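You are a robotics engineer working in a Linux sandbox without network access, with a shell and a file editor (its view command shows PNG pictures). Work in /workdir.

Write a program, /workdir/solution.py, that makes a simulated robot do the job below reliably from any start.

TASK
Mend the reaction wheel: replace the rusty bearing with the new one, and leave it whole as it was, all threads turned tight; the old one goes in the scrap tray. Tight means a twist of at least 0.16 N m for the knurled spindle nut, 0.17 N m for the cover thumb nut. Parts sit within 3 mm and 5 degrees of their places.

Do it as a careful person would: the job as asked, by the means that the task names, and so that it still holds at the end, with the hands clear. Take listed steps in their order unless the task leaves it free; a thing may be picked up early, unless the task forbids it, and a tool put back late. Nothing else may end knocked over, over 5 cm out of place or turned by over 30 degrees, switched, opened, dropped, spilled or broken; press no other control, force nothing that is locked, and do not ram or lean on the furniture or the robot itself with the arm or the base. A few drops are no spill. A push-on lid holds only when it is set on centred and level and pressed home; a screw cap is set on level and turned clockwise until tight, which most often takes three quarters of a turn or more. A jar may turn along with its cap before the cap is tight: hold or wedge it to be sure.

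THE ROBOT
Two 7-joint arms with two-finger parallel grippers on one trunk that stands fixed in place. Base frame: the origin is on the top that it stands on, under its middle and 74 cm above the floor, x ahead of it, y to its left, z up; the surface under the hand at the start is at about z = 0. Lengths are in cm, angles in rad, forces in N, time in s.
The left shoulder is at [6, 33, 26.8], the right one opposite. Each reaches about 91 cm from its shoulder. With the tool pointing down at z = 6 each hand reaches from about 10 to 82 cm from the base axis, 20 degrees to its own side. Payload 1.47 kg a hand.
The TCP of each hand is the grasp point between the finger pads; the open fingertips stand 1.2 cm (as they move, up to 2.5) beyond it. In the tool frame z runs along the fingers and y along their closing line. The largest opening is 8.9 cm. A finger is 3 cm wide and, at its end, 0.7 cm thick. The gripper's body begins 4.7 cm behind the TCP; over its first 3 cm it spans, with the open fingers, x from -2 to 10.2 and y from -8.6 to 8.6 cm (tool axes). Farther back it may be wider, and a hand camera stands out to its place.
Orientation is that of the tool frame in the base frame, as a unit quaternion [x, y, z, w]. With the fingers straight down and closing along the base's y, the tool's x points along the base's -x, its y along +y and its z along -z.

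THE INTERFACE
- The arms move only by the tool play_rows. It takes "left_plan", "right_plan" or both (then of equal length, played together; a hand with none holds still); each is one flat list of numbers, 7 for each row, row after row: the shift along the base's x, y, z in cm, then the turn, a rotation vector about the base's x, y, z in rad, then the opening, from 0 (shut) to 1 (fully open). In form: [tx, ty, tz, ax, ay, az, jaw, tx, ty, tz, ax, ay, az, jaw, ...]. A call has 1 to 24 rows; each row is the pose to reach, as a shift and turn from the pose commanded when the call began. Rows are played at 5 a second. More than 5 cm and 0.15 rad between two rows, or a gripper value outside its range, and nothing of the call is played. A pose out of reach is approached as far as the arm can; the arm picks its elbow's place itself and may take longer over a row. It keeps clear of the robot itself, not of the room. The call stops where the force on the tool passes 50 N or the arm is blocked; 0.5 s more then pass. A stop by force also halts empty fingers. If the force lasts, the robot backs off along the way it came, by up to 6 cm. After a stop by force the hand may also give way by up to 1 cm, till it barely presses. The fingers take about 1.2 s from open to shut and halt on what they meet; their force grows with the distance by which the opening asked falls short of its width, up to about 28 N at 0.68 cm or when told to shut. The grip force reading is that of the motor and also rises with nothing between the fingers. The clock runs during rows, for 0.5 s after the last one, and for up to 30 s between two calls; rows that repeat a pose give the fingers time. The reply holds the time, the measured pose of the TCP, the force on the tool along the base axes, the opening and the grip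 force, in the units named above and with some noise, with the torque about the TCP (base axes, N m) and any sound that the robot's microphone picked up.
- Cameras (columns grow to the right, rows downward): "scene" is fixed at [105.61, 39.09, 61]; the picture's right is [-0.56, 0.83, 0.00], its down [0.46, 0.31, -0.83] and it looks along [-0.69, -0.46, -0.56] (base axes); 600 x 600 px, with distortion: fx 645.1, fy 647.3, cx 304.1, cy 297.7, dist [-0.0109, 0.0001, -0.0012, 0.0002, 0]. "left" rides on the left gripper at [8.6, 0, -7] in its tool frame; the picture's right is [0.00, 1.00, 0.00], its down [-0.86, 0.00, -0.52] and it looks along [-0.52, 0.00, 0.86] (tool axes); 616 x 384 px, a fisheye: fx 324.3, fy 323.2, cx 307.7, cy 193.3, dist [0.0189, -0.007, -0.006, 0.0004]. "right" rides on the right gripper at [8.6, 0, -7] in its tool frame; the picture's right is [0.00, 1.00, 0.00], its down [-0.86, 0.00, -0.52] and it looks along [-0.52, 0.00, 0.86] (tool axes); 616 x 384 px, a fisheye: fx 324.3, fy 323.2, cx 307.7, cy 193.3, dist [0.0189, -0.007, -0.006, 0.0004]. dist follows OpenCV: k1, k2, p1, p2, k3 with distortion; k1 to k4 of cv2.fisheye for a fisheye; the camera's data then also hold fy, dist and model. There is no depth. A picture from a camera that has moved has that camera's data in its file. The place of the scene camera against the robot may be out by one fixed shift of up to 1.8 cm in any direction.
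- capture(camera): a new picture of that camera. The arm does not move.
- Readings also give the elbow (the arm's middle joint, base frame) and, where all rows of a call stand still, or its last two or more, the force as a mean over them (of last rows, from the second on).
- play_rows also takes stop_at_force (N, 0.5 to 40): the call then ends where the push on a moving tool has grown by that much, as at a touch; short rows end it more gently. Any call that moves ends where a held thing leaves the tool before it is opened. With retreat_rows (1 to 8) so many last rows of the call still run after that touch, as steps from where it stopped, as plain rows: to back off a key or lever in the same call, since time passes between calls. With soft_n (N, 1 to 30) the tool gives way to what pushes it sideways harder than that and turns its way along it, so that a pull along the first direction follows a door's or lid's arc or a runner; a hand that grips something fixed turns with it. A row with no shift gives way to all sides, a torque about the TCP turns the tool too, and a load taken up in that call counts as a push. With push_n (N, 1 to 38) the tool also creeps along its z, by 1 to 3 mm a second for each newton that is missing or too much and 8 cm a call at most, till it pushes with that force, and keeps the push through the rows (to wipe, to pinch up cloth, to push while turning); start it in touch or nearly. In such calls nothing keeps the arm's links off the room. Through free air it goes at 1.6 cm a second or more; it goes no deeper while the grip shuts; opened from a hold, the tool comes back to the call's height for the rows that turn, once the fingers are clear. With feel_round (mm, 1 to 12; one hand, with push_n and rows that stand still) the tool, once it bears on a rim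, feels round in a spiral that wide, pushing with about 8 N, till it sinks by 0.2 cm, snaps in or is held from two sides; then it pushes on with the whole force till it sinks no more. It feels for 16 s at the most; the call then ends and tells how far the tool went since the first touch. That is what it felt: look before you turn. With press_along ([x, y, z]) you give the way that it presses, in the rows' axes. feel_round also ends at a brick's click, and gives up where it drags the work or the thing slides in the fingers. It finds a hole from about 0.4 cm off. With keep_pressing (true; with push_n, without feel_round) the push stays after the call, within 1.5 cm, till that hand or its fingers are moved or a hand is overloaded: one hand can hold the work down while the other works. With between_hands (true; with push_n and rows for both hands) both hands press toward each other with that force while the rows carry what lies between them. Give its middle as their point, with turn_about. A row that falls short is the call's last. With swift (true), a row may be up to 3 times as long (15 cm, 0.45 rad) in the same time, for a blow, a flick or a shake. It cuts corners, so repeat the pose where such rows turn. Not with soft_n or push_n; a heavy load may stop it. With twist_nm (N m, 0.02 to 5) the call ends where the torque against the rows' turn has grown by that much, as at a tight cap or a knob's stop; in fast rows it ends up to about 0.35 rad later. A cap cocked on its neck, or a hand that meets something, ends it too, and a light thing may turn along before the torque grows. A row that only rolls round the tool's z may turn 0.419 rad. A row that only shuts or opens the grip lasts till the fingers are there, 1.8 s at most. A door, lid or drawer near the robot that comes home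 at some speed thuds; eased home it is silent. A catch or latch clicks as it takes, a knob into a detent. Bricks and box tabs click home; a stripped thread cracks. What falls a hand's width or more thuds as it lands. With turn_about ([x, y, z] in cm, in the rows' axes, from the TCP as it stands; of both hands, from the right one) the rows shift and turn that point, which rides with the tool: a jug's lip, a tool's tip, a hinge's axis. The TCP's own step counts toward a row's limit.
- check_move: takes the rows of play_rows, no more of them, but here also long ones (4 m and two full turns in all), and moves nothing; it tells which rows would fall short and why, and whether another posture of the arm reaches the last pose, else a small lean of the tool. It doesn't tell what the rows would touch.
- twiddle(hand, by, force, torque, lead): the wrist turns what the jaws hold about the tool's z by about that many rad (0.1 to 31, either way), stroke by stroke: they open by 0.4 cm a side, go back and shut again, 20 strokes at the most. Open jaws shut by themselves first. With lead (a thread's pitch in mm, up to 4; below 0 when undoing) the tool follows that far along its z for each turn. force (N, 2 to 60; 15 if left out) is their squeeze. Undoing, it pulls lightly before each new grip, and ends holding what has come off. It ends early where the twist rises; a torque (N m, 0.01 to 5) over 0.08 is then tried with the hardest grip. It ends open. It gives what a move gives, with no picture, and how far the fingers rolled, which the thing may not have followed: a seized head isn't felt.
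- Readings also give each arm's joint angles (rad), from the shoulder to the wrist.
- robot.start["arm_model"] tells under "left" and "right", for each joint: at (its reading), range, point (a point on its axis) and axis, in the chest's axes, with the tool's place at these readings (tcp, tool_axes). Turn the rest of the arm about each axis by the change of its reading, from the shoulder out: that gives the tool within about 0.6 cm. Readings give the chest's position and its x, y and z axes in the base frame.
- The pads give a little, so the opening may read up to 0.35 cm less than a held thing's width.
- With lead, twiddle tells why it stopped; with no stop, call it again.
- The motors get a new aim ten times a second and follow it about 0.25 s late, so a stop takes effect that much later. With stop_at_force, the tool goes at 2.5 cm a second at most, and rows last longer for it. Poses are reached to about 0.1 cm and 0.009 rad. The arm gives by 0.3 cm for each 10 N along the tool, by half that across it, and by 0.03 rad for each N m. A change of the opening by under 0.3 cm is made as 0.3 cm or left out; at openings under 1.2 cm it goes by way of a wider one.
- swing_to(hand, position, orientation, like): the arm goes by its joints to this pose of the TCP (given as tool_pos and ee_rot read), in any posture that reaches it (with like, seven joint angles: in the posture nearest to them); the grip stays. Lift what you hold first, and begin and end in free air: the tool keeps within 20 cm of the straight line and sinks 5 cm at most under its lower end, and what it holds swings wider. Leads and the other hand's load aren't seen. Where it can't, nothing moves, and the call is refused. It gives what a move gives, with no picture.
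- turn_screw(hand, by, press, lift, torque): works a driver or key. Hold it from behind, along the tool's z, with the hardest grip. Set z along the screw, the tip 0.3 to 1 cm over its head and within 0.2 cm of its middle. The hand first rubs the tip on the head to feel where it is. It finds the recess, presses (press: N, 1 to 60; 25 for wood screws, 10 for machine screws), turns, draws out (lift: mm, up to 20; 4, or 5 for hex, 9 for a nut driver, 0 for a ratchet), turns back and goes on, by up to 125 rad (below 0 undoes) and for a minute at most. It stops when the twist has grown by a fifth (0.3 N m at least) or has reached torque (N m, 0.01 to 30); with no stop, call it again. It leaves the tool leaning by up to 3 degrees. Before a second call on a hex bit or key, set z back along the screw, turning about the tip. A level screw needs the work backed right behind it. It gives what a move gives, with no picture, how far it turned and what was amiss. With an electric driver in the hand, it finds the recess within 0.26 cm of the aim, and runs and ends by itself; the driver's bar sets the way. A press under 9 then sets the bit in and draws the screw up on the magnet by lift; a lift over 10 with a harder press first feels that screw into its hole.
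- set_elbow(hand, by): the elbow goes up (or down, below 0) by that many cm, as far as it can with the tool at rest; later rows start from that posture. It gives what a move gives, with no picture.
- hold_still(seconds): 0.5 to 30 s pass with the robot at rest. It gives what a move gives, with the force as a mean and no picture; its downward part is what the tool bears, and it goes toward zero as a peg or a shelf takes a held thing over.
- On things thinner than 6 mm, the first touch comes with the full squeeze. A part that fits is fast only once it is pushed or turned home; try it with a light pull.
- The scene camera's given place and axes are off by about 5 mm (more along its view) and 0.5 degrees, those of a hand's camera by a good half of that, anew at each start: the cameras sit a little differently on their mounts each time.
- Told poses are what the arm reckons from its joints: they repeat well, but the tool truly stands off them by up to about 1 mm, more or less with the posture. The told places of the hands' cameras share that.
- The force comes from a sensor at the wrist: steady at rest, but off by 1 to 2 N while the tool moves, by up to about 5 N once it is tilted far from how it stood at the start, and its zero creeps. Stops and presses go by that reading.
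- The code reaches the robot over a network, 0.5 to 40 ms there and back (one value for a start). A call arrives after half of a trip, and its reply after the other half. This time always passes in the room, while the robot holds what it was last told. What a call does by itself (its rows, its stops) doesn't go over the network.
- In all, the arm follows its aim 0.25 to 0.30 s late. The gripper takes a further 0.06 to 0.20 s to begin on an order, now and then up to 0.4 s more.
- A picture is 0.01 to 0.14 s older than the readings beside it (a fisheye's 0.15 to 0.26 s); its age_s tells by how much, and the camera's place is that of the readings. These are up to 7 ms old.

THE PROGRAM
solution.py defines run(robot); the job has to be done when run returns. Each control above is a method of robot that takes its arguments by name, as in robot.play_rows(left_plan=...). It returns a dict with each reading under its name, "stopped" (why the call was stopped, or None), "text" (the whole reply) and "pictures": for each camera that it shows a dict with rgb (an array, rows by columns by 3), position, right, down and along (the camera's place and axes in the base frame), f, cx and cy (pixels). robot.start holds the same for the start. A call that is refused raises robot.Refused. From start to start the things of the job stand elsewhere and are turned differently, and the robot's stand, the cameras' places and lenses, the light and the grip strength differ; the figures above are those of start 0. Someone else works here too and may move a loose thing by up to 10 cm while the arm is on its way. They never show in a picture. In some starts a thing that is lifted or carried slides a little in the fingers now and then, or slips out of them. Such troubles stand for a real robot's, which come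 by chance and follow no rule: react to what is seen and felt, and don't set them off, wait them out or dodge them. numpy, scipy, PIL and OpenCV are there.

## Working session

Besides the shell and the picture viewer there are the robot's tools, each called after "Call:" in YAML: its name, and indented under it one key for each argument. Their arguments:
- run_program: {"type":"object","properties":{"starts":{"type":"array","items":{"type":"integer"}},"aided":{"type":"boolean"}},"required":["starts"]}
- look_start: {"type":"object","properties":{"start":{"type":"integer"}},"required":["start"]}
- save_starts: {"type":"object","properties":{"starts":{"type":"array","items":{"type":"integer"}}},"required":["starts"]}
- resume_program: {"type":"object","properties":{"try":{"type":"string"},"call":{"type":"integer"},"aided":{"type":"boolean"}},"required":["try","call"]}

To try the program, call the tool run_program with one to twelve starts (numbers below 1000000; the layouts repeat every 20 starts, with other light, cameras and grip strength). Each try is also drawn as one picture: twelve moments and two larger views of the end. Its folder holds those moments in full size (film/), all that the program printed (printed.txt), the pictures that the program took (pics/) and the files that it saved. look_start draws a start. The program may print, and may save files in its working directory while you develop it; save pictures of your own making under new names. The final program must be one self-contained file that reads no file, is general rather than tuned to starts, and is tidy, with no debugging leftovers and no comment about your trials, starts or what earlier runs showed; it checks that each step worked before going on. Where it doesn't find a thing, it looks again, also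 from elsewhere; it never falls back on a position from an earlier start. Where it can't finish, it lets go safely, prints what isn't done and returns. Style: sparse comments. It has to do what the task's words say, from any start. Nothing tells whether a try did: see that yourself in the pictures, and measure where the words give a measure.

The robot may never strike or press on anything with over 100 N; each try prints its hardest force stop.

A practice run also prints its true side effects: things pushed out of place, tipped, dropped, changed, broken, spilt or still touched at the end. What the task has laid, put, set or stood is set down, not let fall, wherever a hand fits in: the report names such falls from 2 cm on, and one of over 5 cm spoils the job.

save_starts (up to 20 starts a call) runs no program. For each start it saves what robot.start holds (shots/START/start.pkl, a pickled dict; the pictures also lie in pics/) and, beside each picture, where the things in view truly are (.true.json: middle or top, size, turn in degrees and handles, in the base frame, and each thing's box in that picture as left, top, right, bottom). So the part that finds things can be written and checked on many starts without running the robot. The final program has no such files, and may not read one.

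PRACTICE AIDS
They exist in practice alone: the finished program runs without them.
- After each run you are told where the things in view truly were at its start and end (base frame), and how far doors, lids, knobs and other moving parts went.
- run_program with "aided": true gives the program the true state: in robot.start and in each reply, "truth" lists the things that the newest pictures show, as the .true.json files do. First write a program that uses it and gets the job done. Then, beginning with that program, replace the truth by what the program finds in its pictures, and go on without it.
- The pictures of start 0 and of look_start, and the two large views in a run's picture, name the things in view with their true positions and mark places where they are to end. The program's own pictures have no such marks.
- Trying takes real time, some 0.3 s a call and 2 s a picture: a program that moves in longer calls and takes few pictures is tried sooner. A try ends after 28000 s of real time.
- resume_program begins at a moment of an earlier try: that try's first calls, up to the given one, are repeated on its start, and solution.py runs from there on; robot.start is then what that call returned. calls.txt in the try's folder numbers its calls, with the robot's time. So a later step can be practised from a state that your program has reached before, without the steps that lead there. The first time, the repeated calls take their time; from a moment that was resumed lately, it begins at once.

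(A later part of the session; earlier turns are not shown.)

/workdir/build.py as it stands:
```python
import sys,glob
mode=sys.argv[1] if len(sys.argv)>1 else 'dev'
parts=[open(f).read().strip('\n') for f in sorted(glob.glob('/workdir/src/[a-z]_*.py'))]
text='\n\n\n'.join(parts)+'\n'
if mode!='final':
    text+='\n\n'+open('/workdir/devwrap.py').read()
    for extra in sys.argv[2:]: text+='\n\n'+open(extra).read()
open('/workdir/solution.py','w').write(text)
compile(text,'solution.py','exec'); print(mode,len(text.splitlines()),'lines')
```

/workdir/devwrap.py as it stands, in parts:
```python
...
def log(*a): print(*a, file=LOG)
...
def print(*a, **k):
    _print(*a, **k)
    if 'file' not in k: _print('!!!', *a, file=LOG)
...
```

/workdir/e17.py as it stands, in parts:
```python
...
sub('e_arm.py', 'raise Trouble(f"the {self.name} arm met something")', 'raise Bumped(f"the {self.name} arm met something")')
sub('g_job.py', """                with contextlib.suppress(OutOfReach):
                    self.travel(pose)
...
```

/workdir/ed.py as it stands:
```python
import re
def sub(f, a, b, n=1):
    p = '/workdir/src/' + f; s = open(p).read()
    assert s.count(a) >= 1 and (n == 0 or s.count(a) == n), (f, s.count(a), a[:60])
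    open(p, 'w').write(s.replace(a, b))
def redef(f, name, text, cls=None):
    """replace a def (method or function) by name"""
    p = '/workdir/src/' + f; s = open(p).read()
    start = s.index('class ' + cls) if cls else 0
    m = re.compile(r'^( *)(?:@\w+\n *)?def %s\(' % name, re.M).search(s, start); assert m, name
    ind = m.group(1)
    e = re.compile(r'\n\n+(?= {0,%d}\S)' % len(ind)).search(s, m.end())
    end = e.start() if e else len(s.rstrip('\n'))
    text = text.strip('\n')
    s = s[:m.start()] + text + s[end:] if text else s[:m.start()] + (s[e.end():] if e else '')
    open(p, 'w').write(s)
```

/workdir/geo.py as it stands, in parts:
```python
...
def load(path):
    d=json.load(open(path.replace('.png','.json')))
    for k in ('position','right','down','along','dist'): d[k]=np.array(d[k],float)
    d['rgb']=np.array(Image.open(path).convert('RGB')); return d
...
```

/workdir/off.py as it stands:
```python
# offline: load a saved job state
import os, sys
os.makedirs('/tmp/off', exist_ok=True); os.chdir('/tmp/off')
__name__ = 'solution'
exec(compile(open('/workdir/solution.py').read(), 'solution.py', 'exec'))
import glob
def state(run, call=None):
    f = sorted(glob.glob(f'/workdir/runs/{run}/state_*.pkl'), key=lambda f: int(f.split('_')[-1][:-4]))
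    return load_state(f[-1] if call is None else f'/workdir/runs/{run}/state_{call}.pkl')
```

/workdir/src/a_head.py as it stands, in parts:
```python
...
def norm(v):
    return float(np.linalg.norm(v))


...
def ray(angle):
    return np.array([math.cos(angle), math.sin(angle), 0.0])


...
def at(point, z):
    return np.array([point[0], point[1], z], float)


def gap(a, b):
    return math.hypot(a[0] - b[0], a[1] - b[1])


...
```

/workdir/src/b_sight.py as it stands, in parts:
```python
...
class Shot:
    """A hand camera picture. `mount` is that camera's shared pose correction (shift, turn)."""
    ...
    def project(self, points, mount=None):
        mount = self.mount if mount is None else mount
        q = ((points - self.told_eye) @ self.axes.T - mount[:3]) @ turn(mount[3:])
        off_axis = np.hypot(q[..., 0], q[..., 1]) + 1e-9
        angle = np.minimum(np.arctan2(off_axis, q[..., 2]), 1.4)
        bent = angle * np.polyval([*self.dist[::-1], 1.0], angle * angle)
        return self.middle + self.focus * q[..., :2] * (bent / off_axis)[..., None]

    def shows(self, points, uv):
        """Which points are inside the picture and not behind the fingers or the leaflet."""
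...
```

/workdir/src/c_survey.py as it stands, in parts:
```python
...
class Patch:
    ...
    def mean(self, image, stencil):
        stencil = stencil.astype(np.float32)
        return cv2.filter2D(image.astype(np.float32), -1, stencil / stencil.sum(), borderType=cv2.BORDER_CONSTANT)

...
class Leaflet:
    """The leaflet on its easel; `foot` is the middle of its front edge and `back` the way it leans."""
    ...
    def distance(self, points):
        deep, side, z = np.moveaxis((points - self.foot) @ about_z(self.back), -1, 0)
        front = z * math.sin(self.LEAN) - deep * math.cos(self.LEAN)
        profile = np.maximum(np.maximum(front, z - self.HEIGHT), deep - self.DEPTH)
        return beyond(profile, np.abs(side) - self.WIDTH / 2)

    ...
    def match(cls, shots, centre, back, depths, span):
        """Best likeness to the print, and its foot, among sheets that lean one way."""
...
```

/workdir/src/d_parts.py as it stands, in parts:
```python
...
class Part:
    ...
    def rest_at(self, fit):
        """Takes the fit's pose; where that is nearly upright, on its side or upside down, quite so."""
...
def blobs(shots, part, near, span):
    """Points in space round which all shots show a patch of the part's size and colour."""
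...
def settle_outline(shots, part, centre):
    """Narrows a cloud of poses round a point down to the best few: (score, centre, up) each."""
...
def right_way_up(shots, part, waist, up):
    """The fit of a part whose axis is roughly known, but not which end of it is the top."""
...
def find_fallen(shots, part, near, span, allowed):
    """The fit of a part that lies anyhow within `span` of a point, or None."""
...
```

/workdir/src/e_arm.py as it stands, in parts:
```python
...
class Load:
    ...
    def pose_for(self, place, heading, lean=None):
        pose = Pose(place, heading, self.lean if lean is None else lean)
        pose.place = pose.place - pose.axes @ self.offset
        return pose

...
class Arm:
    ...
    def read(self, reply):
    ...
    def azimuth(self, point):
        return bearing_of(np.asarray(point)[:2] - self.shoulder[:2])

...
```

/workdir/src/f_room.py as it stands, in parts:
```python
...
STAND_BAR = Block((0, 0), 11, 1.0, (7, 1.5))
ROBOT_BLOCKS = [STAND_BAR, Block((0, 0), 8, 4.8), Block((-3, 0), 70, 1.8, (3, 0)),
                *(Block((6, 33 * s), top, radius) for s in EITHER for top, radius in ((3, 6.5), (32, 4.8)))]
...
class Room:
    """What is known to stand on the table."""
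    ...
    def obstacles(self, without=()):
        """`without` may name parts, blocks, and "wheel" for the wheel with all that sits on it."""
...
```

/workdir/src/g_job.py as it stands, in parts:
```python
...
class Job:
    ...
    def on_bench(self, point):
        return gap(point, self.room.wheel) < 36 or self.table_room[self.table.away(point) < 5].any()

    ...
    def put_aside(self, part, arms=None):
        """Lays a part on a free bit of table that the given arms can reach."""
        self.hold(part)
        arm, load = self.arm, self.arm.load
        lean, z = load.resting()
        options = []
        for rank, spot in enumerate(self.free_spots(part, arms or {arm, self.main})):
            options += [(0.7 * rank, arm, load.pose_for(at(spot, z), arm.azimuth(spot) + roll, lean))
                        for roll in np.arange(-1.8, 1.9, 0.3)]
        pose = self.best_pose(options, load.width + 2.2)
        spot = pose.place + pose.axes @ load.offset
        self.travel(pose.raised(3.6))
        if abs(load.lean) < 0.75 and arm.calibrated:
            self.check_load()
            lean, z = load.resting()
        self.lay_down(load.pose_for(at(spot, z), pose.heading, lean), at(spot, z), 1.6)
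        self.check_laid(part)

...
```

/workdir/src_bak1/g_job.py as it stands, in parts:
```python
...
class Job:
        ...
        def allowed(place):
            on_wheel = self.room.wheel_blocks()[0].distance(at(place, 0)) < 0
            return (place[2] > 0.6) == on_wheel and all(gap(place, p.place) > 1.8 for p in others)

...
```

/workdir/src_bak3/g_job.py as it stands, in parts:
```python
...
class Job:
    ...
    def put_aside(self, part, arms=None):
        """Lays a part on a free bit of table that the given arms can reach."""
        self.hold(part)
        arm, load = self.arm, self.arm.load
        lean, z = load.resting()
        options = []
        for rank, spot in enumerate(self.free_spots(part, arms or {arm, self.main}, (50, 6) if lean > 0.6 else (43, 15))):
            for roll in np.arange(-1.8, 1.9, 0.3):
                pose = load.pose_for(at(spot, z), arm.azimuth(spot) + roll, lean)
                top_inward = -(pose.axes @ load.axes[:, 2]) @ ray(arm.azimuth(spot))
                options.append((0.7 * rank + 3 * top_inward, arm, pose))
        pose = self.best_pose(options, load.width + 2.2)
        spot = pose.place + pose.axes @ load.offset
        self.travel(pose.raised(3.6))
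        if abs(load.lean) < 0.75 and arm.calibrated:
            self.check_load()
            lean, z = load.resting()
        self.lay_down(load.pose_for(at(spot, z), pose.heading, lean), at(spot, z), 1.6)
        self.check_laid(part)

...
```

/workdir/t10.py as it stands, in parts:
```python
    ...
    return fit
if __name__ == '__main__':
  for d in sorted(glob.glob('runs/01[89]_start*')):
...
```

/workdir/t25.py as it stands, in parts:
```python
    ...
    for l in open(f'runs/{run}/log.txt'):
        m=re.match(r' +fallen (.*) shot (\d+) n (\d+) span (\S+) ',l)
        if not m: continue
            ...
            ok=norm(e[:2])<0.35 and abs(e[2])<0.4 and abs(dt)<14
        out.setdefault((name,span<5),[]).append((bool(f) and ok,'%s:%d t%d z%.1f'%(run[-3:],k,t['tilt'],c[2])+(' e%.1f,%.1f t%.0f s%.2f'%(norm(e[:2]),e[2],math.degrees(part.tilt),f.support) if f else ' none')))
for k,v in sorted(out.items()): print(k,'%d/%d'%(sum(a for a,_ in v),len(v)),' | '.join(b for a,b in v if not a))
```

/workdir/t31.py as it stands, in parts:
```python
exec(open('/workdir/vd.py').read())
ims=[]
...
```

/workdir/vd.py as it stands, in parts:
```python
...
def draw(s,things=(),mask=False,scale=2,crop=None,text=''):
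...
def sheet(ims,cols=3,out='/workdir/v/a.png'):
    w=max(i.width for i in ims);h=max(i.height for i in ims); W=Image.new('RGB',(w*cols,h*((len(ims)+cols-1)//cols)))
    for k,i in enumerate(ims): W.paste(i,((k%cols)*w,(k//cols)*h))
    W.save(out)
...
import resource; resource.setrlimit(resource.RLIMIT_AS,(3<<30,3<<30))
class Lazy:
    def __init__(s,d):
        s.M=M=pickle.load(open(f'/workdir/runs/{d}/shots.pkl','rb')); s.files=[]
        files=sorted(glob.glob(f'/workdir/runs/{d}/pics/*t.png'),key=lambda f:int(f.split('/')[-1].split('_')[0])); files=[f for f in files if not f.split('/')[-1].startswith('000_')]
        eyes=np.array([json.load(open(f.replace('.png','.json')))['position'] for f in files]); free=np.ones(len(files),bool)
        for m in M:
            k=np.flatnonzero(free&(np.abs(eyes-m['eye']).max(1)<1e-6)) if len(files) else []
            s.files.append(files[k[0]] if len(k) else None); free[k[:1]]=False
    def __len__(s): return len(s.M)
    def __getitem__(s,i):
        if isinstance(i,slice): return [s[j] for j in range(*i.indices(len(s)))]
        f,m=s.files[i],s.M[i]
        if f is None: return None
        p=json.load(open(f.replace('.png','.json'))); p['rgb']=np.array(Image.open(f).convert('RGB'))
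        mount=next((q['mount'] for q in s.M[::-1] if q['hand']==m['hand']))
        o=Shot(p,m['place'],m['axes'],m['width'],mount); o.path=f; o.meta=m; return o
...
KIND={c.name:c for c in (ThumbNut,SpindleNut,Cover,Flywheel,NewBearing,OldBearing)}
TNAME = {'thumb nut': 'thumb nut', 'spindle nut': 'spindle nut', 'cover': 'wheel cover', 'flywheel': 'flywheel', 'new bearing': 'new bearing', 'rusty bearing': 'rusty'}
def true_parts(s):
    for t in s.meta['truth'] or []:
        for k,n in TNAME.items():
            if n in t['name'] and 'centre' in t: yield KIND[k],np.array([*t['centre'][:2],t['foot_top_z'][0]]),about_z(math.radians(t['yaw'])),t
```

View /workdir/v/a.png

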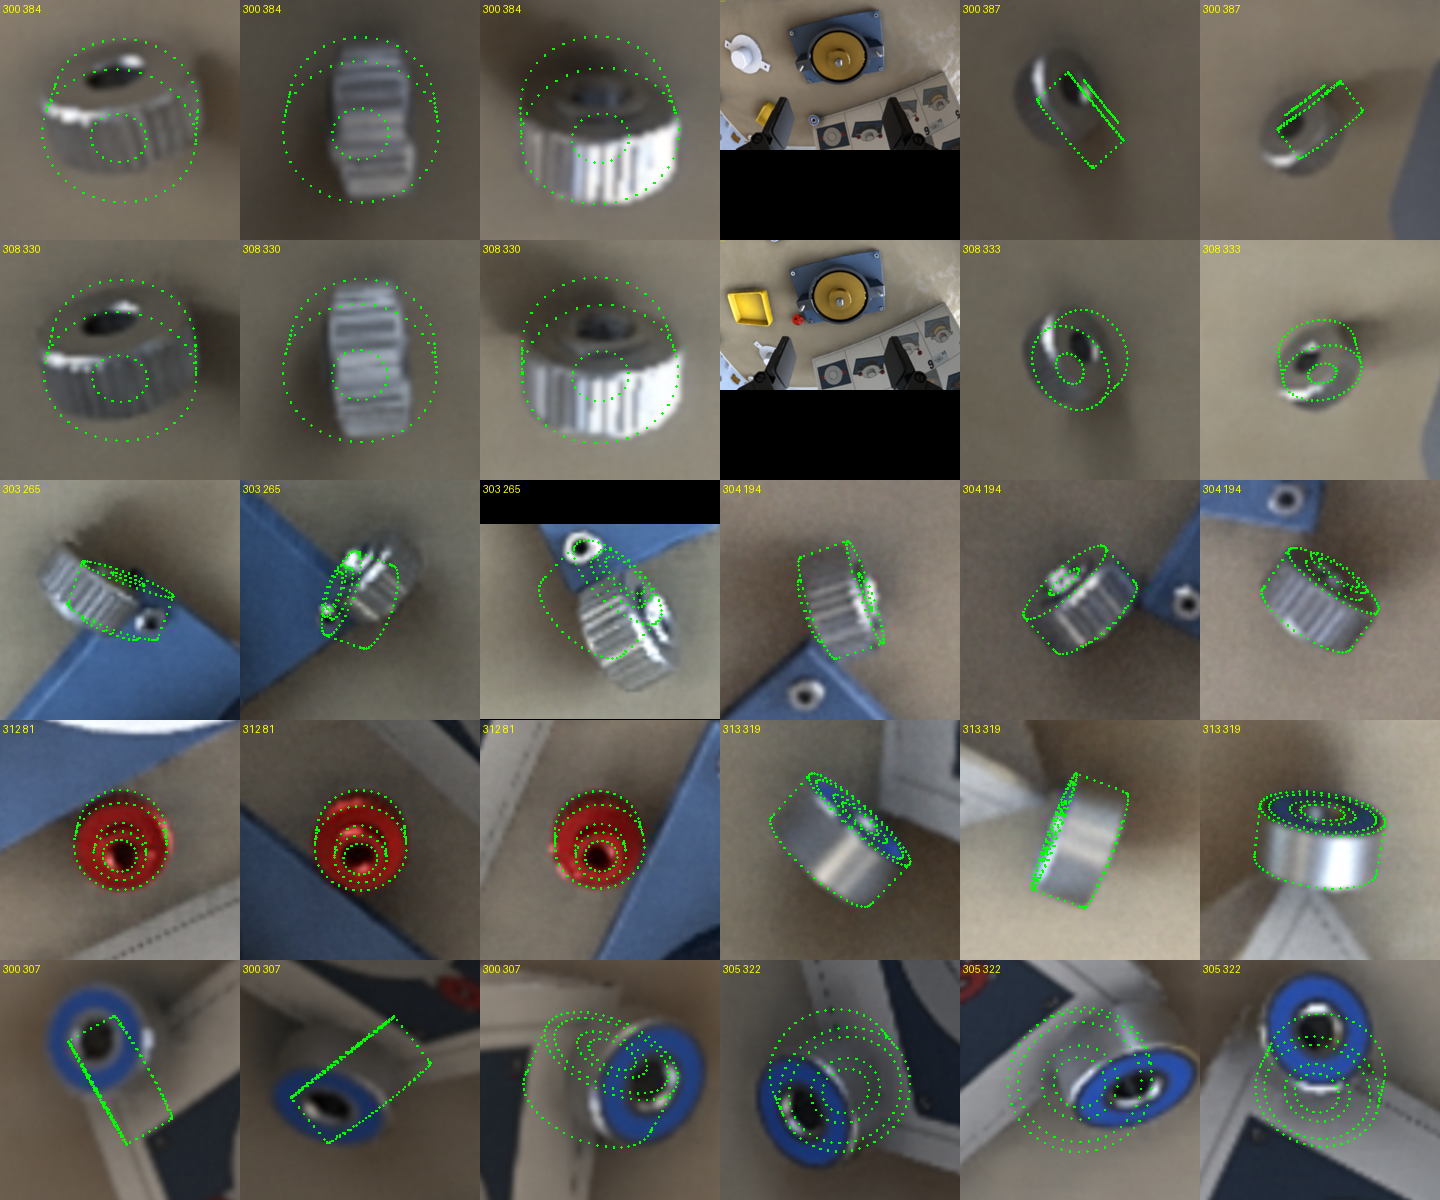

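```bash
cd /workdir; cat src/c_survey.py; python3 build.py dev >/dev/null; cat > t32.py <<'E'
exec(open('/workdir/off.py').read())
cases=pickle.load(open('/tmp/cases39.pkl','rb'))
P={0:[44.2,-15.1,1.6],2:[38.3,16,1],3:[37.9,16.1,1],7:[29.4,2.7,1.4],9:[32.2,26,1.4],10:[43.2,2.1,1.7],12:[26.5,-11.4,1.1],13:[28.7,-9.8,.7],14:[30.4,-8,1.5],17:[44.7,-1.2,1.2],19:[45.8,-4.2,1],20:[40.9,-4.3,1],22:[44.5,-6.3,1.5],23:[20.9,-6.3,1.6],25:[57.4,27,1.2],11:[11,26.6,1.4],16:[11.9,-28.6,.7],26:[13,27.1,.7],27:[6,-1.8,.8]}
for i,p in P.items():
    c=cases[i]; call=min(int(f.split('_')[-1][:-4]) for f in glob.glob(f"/workdir/runs/{c['run']}/state_*.pkl") if int(f.split('_')[-1][:-4])>=c['a'])
    job=state(c['run'],call); p=np.array(p); room=job.room
    d=sorted([(round(float(o.distance(p)),2),'leaflet' if o is room.leaflet else ('robot' if o in ROBOT_BLOCKS else 'top%.1f'%o.top)) for o in room.obstacles(list(job.lost))])[:3]
    print(i,c['run'],c['part'],d,job.on_bench(p), 'radii',[round(gap(p,a.shoulder)) for a in job.arms])
E
timeout 300 python3 t32.py
```

```text
def redness(tone):
    return np.clip((tone[..., 0] - tone[..., 1:].max(-1) - 0.35) / 0.35, 0, 1)


def blueness(tone):
    return np.clip((tone[..., 2] - tone[..., 0] - 0.15) / 0.35, 0, 1)


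def yellowness(tone):
    return np.clip((tone[..., :2].min(-1) - tone[..., 2] - 0.5) / 0.35, 0, 1)


def paleness(tone):
    return np.clip((tone.min(-1) - 4.2) / 0.4, 0, 1) * np.clip((0.5 - np.ptp(tone, axis=-1)) / 0.2, 0, 1)


def tones(shot, points):
    uv = shot.project(points)
    return sample(shot.tone, uv), shot.shows(points, uv)


class Patch:
    """A square grid of level points, for looking at shots from straight above."""

    def __init__(self, centre, half, step):
        line = np.arange(-half, half + step / 2, step)
        self.xy = np.stack(np.meshgrid(centre[0] + line, centre[1] + line), -1)
        self.step = step

    def points(self, z):
        return np.dstack([self.xy, np.full(self.xy.shape[:2], z)])

    def away(self, point):
        return np.linalg.norm(self.xy - np.asarray(point)[:2], axis=-1)

    def stencil(self, radius):
        line = np.arange(-round(radius / self.step), round(radius / self.step) + 1) * self.step
        return np.meshgrid(line, line)

    def mean(self, image, stencil):
        stencil = stencil.astype(np.float32)
        return cv2.filter2D(image.astype(np.float32), -1, stencil / stencil.sum(), borderType=cv2.BORDER_CONSTANT)

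    def ring_mean(self, image, inner, outer):
        radius = np.hypot(*self.stencil(outer))
        return self.mean(image, (radius >= inner) & (radius <= outer))

    def agreed(self, shots, z, colour):
        """A colour's score at each point, averaged over the shots that show the point."""
        views = [tones(shot, self.points(z)) for shot in shots]
        return sum(colour(tone) * seen for tone, seen in views) / (sum(seen * 1.0 for _, seen in views) + 0.3)

    def peaks(self, score, apart, count, least):
        score, found = score.copy(), []
        while len(found) < count and score.max() > least:
            spot = np.unravel_index(score.argmax(), score.shape)
            found.append((self.xy[spot], float(score[spot])))
            score[self.away(self.xy[spot]) < apart] = least
        return found


def spot_wheel(shots):
    """Rough centre and stud direction of the closed wheel: two red nuts, white cover, blue plate."""
    patch = Patch((25, 0), 70, 0.5)
    red = patch.peaks(patch.ring_mean(patch.agreed(shots, 7.0, redness), 0, 1.1), 3, 25, 0.08)
    plate = np.array([(x, y, 1.0) for x in (-7.8, -6.5, 6.5, 7.8) for y in (-5.6, -4.4, 4.4, 5.6)])
    lid = np.array([at(4 * ray(a), 5.6) for a in np.arange(12) * PI / 6])
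    nuts = np.array([at(s * STUD_SPAN * ray(0) + 0.7 * ray(a), 7.2) for s in (1, -1) for a in range(6)])
    best, best_score = None, 0.2
    for (a, _), (b, _) in itertools.combinations(red, 2):
        if abs(gap(a, b) - 2 * STUD_SPAN) > 1.6:
            continue
        centre, yaw = at((a + b) / 2, 0), bearing_of(a - b)
        scores = []
        for shot in shots:
            score = 1.0
            for points, colour in ((plate, blueness), (lid, paleness), (nuts, redness)):
                tone, seen = tones(shot, centre + points @ about_z(yaw).T)
                score *= np.mean(colour(tone) * seen)
            scores.append(score)
        score = np.mean(sorted(scores)[-2:]) ** 0.5
        if score > best_score:
            best, best_score = (centre, yaw), score
    return best


def spot_tray(shots, near, span):
    """Centre and long direction of the yellow tray, or None."""
    patch = Patch(near, span + 9, 0.4 if span > 20 else 0.25)
    yellow = patch.agreed(shots, TRAY[2] - 0.7, yellowness)
    x, y = patch.stencil(9.5)
    best, best_score = None, 0.35
    for yaw in np.arange(0, PI, PI / 36):
        out = np.maximum(np.abs(x * math.cos(yaw) + y * math.sin(yaw)) - TRAY[0] / 2,
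                         np.abs(y * math.cos(yaw) - x * math.sin(yaw)) - TRAY[1] / 2)
        rim = np.minimum(patch.mean(yellow, out < 0), patch.mean(yellow, np.abs(out + 0.7) < 0.7))
        score = (rim - 0.6 * patch.mean(yellow, np.abs(out - 0.9) < 0.7)) * (patch.away(near) < span)
        for place, value in patch.peaks(score, 1, 1, best_score):
            best, best_score = (at(place, 0), yaw), value
    return best


def spot_blue_rings(shots, near, span):
    """Places on the table that look like the new bearing's blue seal, likeliest first."""
    patch = Patch(near, span, 0.3)
    total, views = 0.0, 0.5
    for shot in shots:
        tone, seen = tones(shot, patch.points(1.4))
        blue = blueness(tone)
        ring = patch.ring_mean(blue, 0.6, 1.35) - 1.5 * patch.ring_mean(blue, 2.0, 3.0)
        total = total + ndimage.maximum_filter(np.maximum(ring, 0) * seen, 3)
        views = views + seen
    return patch.peaks(ndimage.gaussian_filter(total / views, 1), 4, 4, 0.06)


class Leaflet:
    """The leaflet on its easel; `foot` is the middle of its front edge and `back` the way it leans."""

    WIDTH, DEPTH, HEIGHT, LEAN = 42.0, 19.6, 26.5, PI / 6
    # Darkness of the print along some lines, by their distance up the sheet; one digit per cm.
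    PRINT = {23.5: "00235541000000111100000000000000000000000",
             21.0: "14788888753444655544202455541000014442000",
             18.5: "00012456302333333333333444444223322332333",
             16.0: "00000000002444434444200000000012223333222",
             13.0: "24100011223510001267200000000011111111111",
             9.5: "00112221000032000000014432222116775446772",
             7.0: "01443334321132221232157887887426632222573",
             4.5: "12344444311234444441100011122126875456773",
             2.2: "11111111111111111111111111111111111111111"}

    def __init__(self, foot, back):
        self.foot, self.back = foot, back

    def distance(self, points):
        deep, side, z = np.moveaxis((points - self.foot) @ about_z(self.back), -1, 0)
        front = z * math.sin(self.LEAN) - deep * math.cos(self.LEAN)
        profile = np.maximum(np.maximum(front, z - self.HEIGHT), deep - self.DEPTH)
        return beyond(profile, np.abs(side) - self.WIDTH / 2)

    def hides(self, eye, points):
        """Which points are seen only through the sheet or lie on the easel's foot."""
        frame = about_z(self.back)
        eye, points = (eye - self.foot) @ frame, (points - self.foot) @ frame
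        facing = np.array([-math.cos(self.LEAN), 0, math.sin(self.LEAN)])
        share = (eye @ facing) / ((eye - points) @ facing + 1e-9)
        hit = eye + (points - eye) * share[..., None]
        through = (share > 0) & (share < 1) & (np.abs(hit[..., 1]) < self.WIDTH / 2) & (hit[..., 2] < self.HEIGHT)
        return through | ((np.abs(points[..., 1]) < self.WIDTH / 2) & (np.abs(points[..., 0] - self.DEPTH / 2) < self.DEPTH / 2))

    @classmethod
    def match(cls, shots, centre, back, depths, span):
        """Best likeness to the print, and its foot, among sheets that lean one way."""
        ink = -np.array([[float(c) for c in line] for line in cls.PRINT.values()], np.float32)
        across = np.arange(-span - 20, span + 21)
        depth, up, side = np.meshgrid(depths, list(cls.PRINT), across, indexing="ij")
        points = centre + np.stack([depth + up * math.sin(cls.LEAN), -side, up * math.cos(cls.LEAN)], -1) @ about_z(back).T
        facing = about_z(back) @ (-math.cos(cls.LEAN), 0, math.sin(cls.LEAN))
        shift = np.arange(len(across))[:, None] - np.arange(2 * span + 1)
        inside = ((shift >= 0) & (shift < ink.shape[1])) * np.ones((len(ink), 1, 1), np.float32)
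        slid = (ink[:, np.clip(shift, 0, ink.shape[1] - 1)] * inside).reshape(-1, 2 * span + 1)
        inside = inside.reshape(slid.shape)
        total, weight = 0.0, 0.6 * ink.size
        for shot in shots:
            tone, seen = tones(shot, points)
            sight = shot.eye - points
            seen = (seen & (sight @ facing > 0.25 * np.linalg.norm(sight, axis=-1))).reshape(len(depths), -1) * 1.0
            grey = tone.mean(-1).reshape(seen.shape) * seen
            count, greys, inks = seen @ inside + 1e-6, grey @ inside, seen @ slid
            spread = ((grey * grey) @ inside - greys ** 2 / count + 0.01 * count) * (seen @ slid ** 2 - inks ** 2 / count + count)
            total = total + (grey @ slid - greys * inks / count) / np.sqrt(spread) * count
            weight = weight + count
        score = total / weight
        i, j = np.unravel_index(score.argmax(), score.shape)
        return float(score[i, j]), centre + about_z(back) @ (depths[i], span - j, 0), back

    @classmethod
    def spot(cls, shots, centre, backs):
        _, foot, back = max((cls.match(shots, centre, b, np.arange(6, 33, 1.5), 22) for b in backs), key=lambda m: m[0])
        score, foot, back = max((cls.match(shots, foot, back + b, np.arange(-2, 2.1, 0.5), 3)
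                                 for b in np.arange(-0.1, 0.11, 0.02)), key=lambda m: m[0])
        return cls(foot, back) if score > 0.3 else None


def bare_table(shots, patch, centre):
    """Which points of the patch are plain table top, as told by their colour and lack of edges."""
    for_bare = against = 0
    for shot in shots:
        tone, seen = tones(shot, patch.points(0.0))
        tint = tone[..., ::2] - tone[..., 1:2]
        smooth = cv2.GaussianBlur(tone, (0, 0), 0.25 / patch.step)
        edge = np.hypot(*np.gradient(smooth, patch.step, axis=(0, 1))).max(-1)
        sure = seen & (np.abs(patch.away(centre) - 18) < 7) & (edge < 0.05)
        if sure.sum() * patch.step ** 2 < 100:
            continue
        seen &= patch.away(shot.eye) < 1.3 * shot.eye[2]
        plain = (np.linalg.norm(tint - np.median(tint[sure], axis=0), axis=-1) < 0.2) & (edge < 0.16)
        for_bare = for_bare + (seen & plain)
        against = against + (seen & ~plain)
    return np.broadcast_to(for_bare > 0.7 * against, patch.xy.shape[:2])


0 039_start300 new bearing [(1.35, 'leaflet'), (5.92, 'top2.5'), (12.68, 'top1.0')] True radii [61, 42]
2 039_start302 thumb nut [(1.96, 'leaflet'), (13.38, 'top1.0'), (15.05, 'top1.4')] True radii [37, 59]
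3 039_start302 thumb nut [(-0.36, 'top1.4'), (1.9, 'leaflet'), (13.49, 'top1.0')] True radii [36, 59]
7 039_start303 spindle nut [(1.54, 'top1.0'), (5.71, 'top5.2'), (6.59, 'top4.8')] True radii [38, 43]
9 039_start304 spindle nut [(1.65, 'top1.0'), (6.29, 'top5.2'), (7.22, 'top5.2')] True radii [27, 65]
10 039_start305 new bearing [(1.02, 'leaflet'), (11.3, 'top1.0'), (12.87, 'top3.1')] True radii [48, 51]
12 039_start306 thumb nut [(2.14, 'leaflet'), (2.72, 'top2.5'), (18.14, 'top1.0')] True radii [49, 30]
13 039_start306 new bearing [(1.36, 'top2.8'), (1.51, 'leaflet'), (2.79, 'top2.5')] True radii [48, 32]
14 039_start306 spindle nut [(1.01, 'top1.4'), (1.92, 'leaflet'), (3.82, 'top2.8')] True radii [48, 35]
17 039_start308 thumb nut [(1.73, 'top1.0'), (4.76, 'top5.2'), (4.88, 'top5.6')] True radii [52, 50]
19 039_start312 thumb nut [(1.34, 'top1.0'), (2.15, 'leaflet'), (2.42, 'top5.5')] True radii [54, 49]
20 039_start312 thumb nut [(-0.7, 'top1.7'), (1.45, 'top1.0'), (1.9, 'leaflet')] True radii [51, 45]
22 039_start312 spindle nut [(0.54, 'leaflet'), (2.69, 'top1.7'), (3.48, 'top1.0')] True radii [55, 47]
23 039_start313 new bearing [(1.54, 'leaflet'), (8.91, 'top1.0'), (9.32, 'top2.5')] True radii [42, 31]
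25 039_start317 thumb nut [(1.09, 'leaflet'), (16.7, 'top3.1'), (17.55, 'top1.0')] True radii [52, 79]
11 039_start305 spindle nut [(1.62, 'robot'), (3.32, 'robot'), (9.01, 'top1.0')] True radii [8, 60]
16 039_start307 new bearing [(0.86, 'robot'), (2.56, 'robot'), (9.21, 'top1.0')] True radii [62, 7]
26 039_start317 new bearing [(2.65, 'robot'), (4.35, 'robot'), (9.7, 'top1.0')] True radii [9, 61]
27 039_start317 spindle nut [(-0.7, 'robot'), (1.46, 'robot'), (4.46, 'robot')] True radii [35, 31]
```

```bash
cd /workdir; cat > mkbench.py <<'E'
# collects fallen-part cases: shots, room, truth
exec(open('/workdir/off.py').read())
import re, json
from PIL import Image
src=open('/workdir/vd.py').read(); exec(src[src.index('class Lazy'):src.index('def true_parts')])
out=[]
for run in sorted(d.split('/')[-1] for p in ('039_*','038_*','037_*','028_*','027_*','031_*','032_*','033_*','034_*','036_*') for d in glob.glob('/workdir/runs/'+p)):
    try: S=Lazy(run)
    except Exception: continue
    calls=sorted(int(f.split('_')[-1][:-4]) for f in glob.glob(f'/workdir/runs/{run}/state_*.pkl'))
    if not calls: continue
    seen={}
    for l in open(f'/workdir/runs/{run}/log.txt'):
        m=re.match(r' +fallen (.*) shot (\d+) n (\d+) span (\S+) ',l)
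        if not m: continue
        name,k,n,span=m[1],int(m[2]),int(m[3]),float(m[4])
        if span>29 or k>=len(S) or None in S.files[k-n+1:k+1]: continue
        eye=np.mean([q['eye'] for q in S.M[k-n+1:k+1]],0); tool=np.mean([q['place'] for q in S.M[k-n+1:k+1]],0)
        T=[t for q in S.M[k-n+1:k+1] for t in q['truth'] or [] if TNAME[name] in t['name'] and 'centre' in t and not (name=='thumb nut' and abs(t['centre'][2]-6.6)<.1 and t['tilt']<2)]
        if not T: continue
        t=min(T,key=lambda t:gap(t['centre'],tool)-5*(t['tilt']>5)); c=np.array(t['centre'])
        key=(name,round(span/10),tuple((c[:2]/2).round(0)),t['tilt']//20)
        if key in seen or gap(c,tool)>span+(0 if span>5 else 3): continue
        seen[key]=1
        try: job=state(run,max([x for x in calls if x<=S.M[k]['n']] or calls[:1]))
        except Exception as e: continue
        r=job.room
        others=[(p[0],p[1],p[2],p[3]) for p in S.M[k]['parts']]
        out.append(dict(run=run,k=k,n=n,span=span,name=name,c=c,tilt=t['tilt'],near=at(tool,0) if span>5 else c+(0.4,-0.3,0),wheel=r.wheel,wheel_yaw=r.wheel_yaw,tray=r.tray,tray_yaw=r.tray_yaw,leaflet=r.leaflet and (r.leaflet.foot,r.leaflet.back),parts=others,
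            files=S.files[k-n+1:k+1],metas=[{x:q[x] for x in('place','axes','width')}|{'mount':next(z['mount'] for z in S.M[::-1] if z['hand']==q['hand'])} for q in S.M[k-n+1:k+1]],found='NONE' not in l,bad='BAD' in l))
pickle.dump(out,open('/workdir/bench.pkl','wb'))
from collections import Counter
print(len(out)); print(sorted(Counter((o['name'],round(o['span']/10)) for o in out).items()))
E
timeout 550 python3 mkbench.py
```

```text
543
[(('cover', 0), 20), (('cover', 2), 20), (('flywheel', 0), 29), (('flywheel', 2), 27), (('flywheel', 3), 1), (('new bearing', 0), 33), (('new bearing', 2), 36), (('new bearing', 3), 6), (('rusty bearing', 0), 8), (('rusty bearing', 2), 8), (('rusty bearing', 3), 1), (('spindle nut', 0), 61), (('spindle nut', 2), 52), (('spindle nut', 3), 13), (('thumb nut', 0), 131), (('thumb nut', 2), 86), (('thumb nut', 3), 11)]
```

```bash
cd /workdir; cat > bench.py <<'E'
import os
os.environ['OMP_NUM_THREADS']=os.environ['OPENBLAS_NUM_THREADS']='1'
exec(open('/workdir/vd.py').read())
for _f in sorted(glob.glob('/workdir/src/[e-f]_*.py')): exec(compile(open(_f).read(),_f,'exec'))
cv2.setNumThreads(1)
B=pickle.load(open('/workdir/bench.pkl','rb'))
def setup(b):
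    part=KIND[b['name']](); parts=[]
    for name,place,axes,seated in b['parts']:
        p=KIND[name](); p.place,p.axes,p.seated=place,axes,seated
        if place is not None and gap(p.centre,b['c'])>1.0 and not (p.large and not seated): parts.append(p)
    room=Room(parts); room.wheel,room.wheel_yaw,room.tray,room.tray_yaw=b['wheel'],b['wheel_yaw'],b['tray'],b['tray_yaw']; room.leaflet=b['leaflet'] and Leaflet(*b['leaflet'])
    solids=room.obstacles([STAND_BAR]); shots=[]
    for f,m in zip(b['files'],b['metas']):
        p=json.load(open(f.replace('.png','.json'))); p['rgb']=np.array(Image.open(f).convert('RGB'))
        s=Shot(p,m['place'],m['axes'],m['width'],m['mount']); s.screen=room.leaflet; s.path=f; shots.append(s)
    return part,shots,lambda point: gap(point,b['wheel'])<45 and all(s.distance(point)>(-0.7 if part.large else 0.2) for s in solids)
def judge(b,part,f):
    if not f: return 'none',''
    part.rest_at(f); e=part.centre-b['c']; dt=abs(math.degrees(part.tilt)-b['tilt'])
    if part.reversible: dt=min(dt,abs(180-math.degrees(part.tilt)-b['tilt']))
    txt='e%.1f,%.1f t%.0f s%.2f'%(norm(e[:2]),e[2],math.degrees(part.tilt),f.support)
    if b['span']>5: return ('ok' if norm(e[:2])<1.5 else 'false'),txt
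    return ('ok' if norm(e[:2])<0.4 and abs(e[2])<0.4 and dt<14 else 'wrong'),txt
def one(i):
    b=B[i]; part,shots,allowed=setup(b); t=time.process_time()
    if len(shots)<2: return i,'skip','',0
    f=find_fallen(shots,part,b['near'],b['span'],allowed)
    return (i,*judge(b,part,f),time.process_time()-t)
def neg(i):
    b=B[i]; part,shots,allowed=setup(b); t=time.process_time()
    if len(shots)<2: return i,'skip','',0
    f=find_fallen(shots,part,b['near'],b['span'],lambda p: allowed(p) and gap(p,b['c'])>part.radius+2.5)
    return i,'false' if f else 'ok','' if not f else 'at %s s%.2f'%(f.place.round(1),f.support),time.process_time()-t
def report(R):
    from collections import defaultdict
    G=defaultdict(list)
    for i,v,txt,t in R:
        if v!='skip': G[B[i]['name'],round(B[i]['span']/10)].append((i,v,txt,t))
    for k,v in sorted(G.items()): print(k,'%d/%d'%(sum(x[1]=='ok' for x in v),len(v)),'%.1fs'%np.mean([x[3] for x in v]),' | '.join('%d t%d z%.1f %s %s'%(i,B[i]['tilt'],B[i]['c'][2],w,txt) for i,w,txt,_ in v if w!='ok')[:int(os.environ.get('W',900))])
if __name__=='__main__':
    import multiprocessing as mp
    sel=[i for i,b in enumerate(B) if eval(sys.argv[1])]
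    with mp.Pool(2) as P: R=P.map(neg if len(sys.argv)>2 else one,sel,4)
    report(R)
E
time timeout 570 python3 bench.py "b['name'] in ('spindle nut','new bearing','rusty bearing')"
```

```text
('new bearing', 0) 23/33 2.3s 13 t0 z0.7 none  | 314 t40 z1.6 none  | 347 t0 z0.7 none  | 349 t0 z0.7 none  | 404 t180 z0.7 none  | 428 t133 z1.7 none  | 447 t180 z0.7 none  | 508 t0 z0.7 none  | 520 t0 z0.7 none  | 522 t0 z0.7 none 
('new bearing', 2) 27/36 2.2s 12 t0 z0.7 none  | 109 t0 z0.7 none  | 142 t0 z0.7 false e14.1,5.1 t57 s0.36 | 310 t0 z0.7 none  | 312 t40 z1.6 none  | 426 t133 z1.7 none  | 446 t180 z0.7 none  | 519 t0 z0.7 none  | 523 t90 z1.6 none 
('new bearing', 3) 3/6 2.0s 313 t40 z1.6 none  | 427 t133 z1.7 none  | 524 t90 z1.6 false e13.9,2.9 t70 s0.32
('rusty bearing', 0) 8/8 2.9s 
('rusty bearing', 2) 7/8 2.8s 288 t174 z3.5 false e18.1,-1.1 t51 s0.45
('rusty bearing', 3) 1/1 2.0s 
('spindle nut', 0) 44/61 2.3s 96 t121 z1.5 none  | 192 t0 z0.8 none  | 276 t90 z1.4 none  | 316 t180 z0.8 wrong e0.1,-0.1 t0 s0.63 | 317 t90 z1.4 none  | 351 t0 z0.8 none  | 374 t0 z0.8 none  | 379 t90 z1.4 none  | 381 t90 z1.4 none  | 408 t90 z1.4 none  | 411 t90 z1.4 none  | 432 t0 z0.8 none  | 473 t0 z0.8 none  | 489 t180 z0.8 wrong e0.1,-0.1 t0 s0.61 | 492 t90 z1.4 none  | 510 t129 z1.5 none  | 541 t180 z0.8 none 
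('spindle nut', 2) 46/52 2.3s 352 t180 z1.1 none  | 377 t90 z1.4 none  | 382 t90 z1.4 none  | 433 t90 z1.4 none  | 525 t90 z1.7 none  | 540 t180 z0.8 none 
('spindle nut', 3) 5/13 2.3s 165 t0 z0.8 none  | 318 t90 z1.4 none  | 353 t180 z1.1 false e38.9,6.0 t90 s0.33 | 378 t90 z1.4 false e19.8,0.0 t90 s0.30 | 383 t90 z1.4 none  | 434 t90 z1.4 false e40.9,0.0 t90 s0.64 | 526 t90 z1.7 none  | 542 t180 z0.8 false e25.1,5.6 t69 s0.31
real	4m26.040s
user	8m31.089s
sys	0m1.706s
```

```bash
cd /workdir; cp -r src src_bak4; cat > e18.py <<'E'
from ed import *
sub('g_job.py','''            options += [(0.7 * rank, arm, load.pose_for(at(spot, z), arm.azimuth(spot) + roll, lean))
                        for roll in np.arange(-1.8, 1.9, 0.3)]
''','''            for roll in np.arange(-1.8, 1.9, 0.3):
                pose = load.pose_for(at(spot, z), arm.azimuth(spot) + roll, lean)
                top_inward = max(-(pose.axes @ load.axes[:, 2]) @ ray(arm.azimuth(spot)), 0)
                options.append((0.7 * rank + 6 * top_inward, arm, pose))
''')
E
python3 e18.py
cat > t33.py <<'E'
exec(open('/workdir/bench.py').read().split("if __name__")[0])
ims=[]
for i in map(int,sys.argv[1:]):
    b=B[i]; part,shots,allowed=setup(b); c=b['c']
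    Bl=blobs(shots,part,b['near'],b['span']); Ba=[p for p in Bl if allowed(p)]; rank=[k for k,p in enumerate(Ba) if norm(p-c)<1.5]
    print(i,b['run'],b['name'],c,b['tilt'],'allowed',allowed(c),'blobs',len(Bl),len(Ba),'rank',rank,'shown',[bool(s.shows(c[None],s.project(c[None]))[0]) for s in shots])
    for p in [Ba[k] for k in rank[:1]] or [c]:
        score,centre,up=settle_outline(shots,part,p)
        fit=right_way_up(shots,part,centre+(part.waist-part.height/2)*up,up)
        print('    score %.2f'%score,centre-c,up,'fit sup %.2f'%fit.support,fit.place+fit.axes[:,2]*part.height/2-c,'tilt %.0f'%math.degrees(fit.tilt))
    ims+=[draw(s,[(part.body,fit.place,fit.axes)],scale=3,crop=240,text='%d'%i) for s in shots]+[Image.new('RGB',(240,240))]*(3-len(shots))
sheet([i if i.width==240 else i.resize((240,150)) for i in ims],6)
E
timeout 500 python3 t33.py 13 347 404 447 508 520 192 351 432 473 316 489 96 276
```

```text
13 027_start113 new bearing [29.6 21.5  0.7] 0 allowed True blobs 40 38 rank [0, 1] shown [True, True, True]
    score 0.60 [-0.109 -0.06  -0.088] [-0.033  0.035 -0.999] fit sup 0.51 [-0.035 -0.039  0.076] tilt 178
347 039_start302 new bearing [64.9 -7.4  0.7] 0 allowed True blobs 40 39 rank [0, 1, 3] shown [True, True, True]
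    score 0.51 [ 0.064 -0.492 -0.085] [-0.009 -0.006 -1.   ] fit sup 0.22 [ 0.053 -0.507 -0.103] tilt 1
404 039_start304 new bearing [67.4 22.   0.7] 180 allowed True blobs 39 39 rank [0, 2, 5] shown [True, True, True]
    score 0.63 [-0.886  0.139  1.167] [-0.425  0.873  0.24 ] fit sup 0.16 [-0.834  0.147  1.166] tilt 75
447 039_start306 new bearing [28.7 -9.8  0.7] 180 allowed True blobs 31 29 rank [0, 2, 4] shown [True, True, True]
    score 0.72 [ 0.201 -0.556  0.458] [ 0.303  0.246 -0.921] fit sup 0.25 [ 0.234 -0.508  0.577] tilt 22
508 039_start312 new bearing [18.6 -1.1  0.7] 0 allowed True blobs 44 44 rank [0, 1, 3] shown [True, True, True]
    score 0.65 [ 0.496 -0.937  1.083] [0.978 0.206 0.014] fit sup 0.18 [ 0.49  -0.897  1.196] tilt 177
520 039_start313 new bearing [29.6 21.5  0.7] 0 allowed True blobs 44 42 rank [0, 2] shown [True, True, True]
    score 0.62 [-0.301 -0.382  0.688] [ 0.333 -0.493 -0.804] fit sup 0.22 [-0.221 -0.424  0.717] tilt 180
192 037_start304 spindle nut [29.7 26.4  0.8] 0 allowed True blobs 49 49 rank [0, 1, 2, 5, 17] shown [True, True, True]
    score 0.62 [0.138 0.232 0.602] [-0.197 -0.529  0.826] fit sup 0.26 [0.094 0.247 0.735] tilt 36
351 039_start302 spindle nut [31.2  6.3  0.8] 0 allowed True blobs 48 48 rank [0, 1, 2, 3, 4] shown [True, True, True]
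    score 0.61 [-0.13  -0.303  0.431] [ 0.471 -0.221 -0.854] fit sup 0.25 [-0.052 -0.391  0.184] tilt 31
432 039_start305 spindle nut [39.2  1.6  0.8] 0 allowed True blobs 48 46 rank [0, 1, 6, 8] shown [True, True, True]
    score 0.67 [-0.146  0.01   0.445] [0.313 0.387 0.867] fit sup 0.24 [-0.156  0.005  0.65 ] tilt 34
473 039_start307 spindle nut [ 17.2 -19.1   0.8] 0 allowed True blobs 49 48 rank [0, 2, 5, 6, 10, 13] shown [True, True, True]
    score 0.72 [-0.113  0.207  0.52 ] [-0.369 -0.429  0.825] fit sup 0.26 [-0.051  0.097  0.516] tilt 30
316 039_start300 spindle nut [17.7 -6.6  0.8] 180 allowed True blobs 45 45 rank [0, 1, 2, 3, 7, 8] shown [True, True, True]
    score 0.63 [ 0.142  0.025 -0.186] [0.013 0.007 1.   ] fit sup 0.51 [ 0.14   0.043 -0.011] tilt 177
489 039_start308 spindle nut [43.8 -7.6  0.8] 180 allowed True blobs 48 48 rank [0, 1, 2, 5, 8] shown [True, True, True]
    score 0.59 [-0.029  0.235  0.232] [ 0.31  -0.373  0.875] fit sup 0.47 [-0.063  0.128  0.001] tilt 176
96 028_start133 spindle nut [42.8  7.6  1.5] 121 allowed True blobs 25 25 rank [0, 1, 2] shown [True, True, True]
    score 0.74 [-0.193 -0.725  0.517] [ 0.968 -0.251 -0.006] fit sup 0.27 [-0.015 -0.881  0.498] tilt 86
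276 037_start313 spindle nut [44.1 29.6  1.4] 90 allowed False blobs 46 37 rank [2, 6] shown [True, True, True]
    score 0.53 [-0.044 -0.022  0.078] [ 0.986 -0.154 -0.063] fit sup 0.45 [-0.045 -0.027  0.038] tilt 92
```

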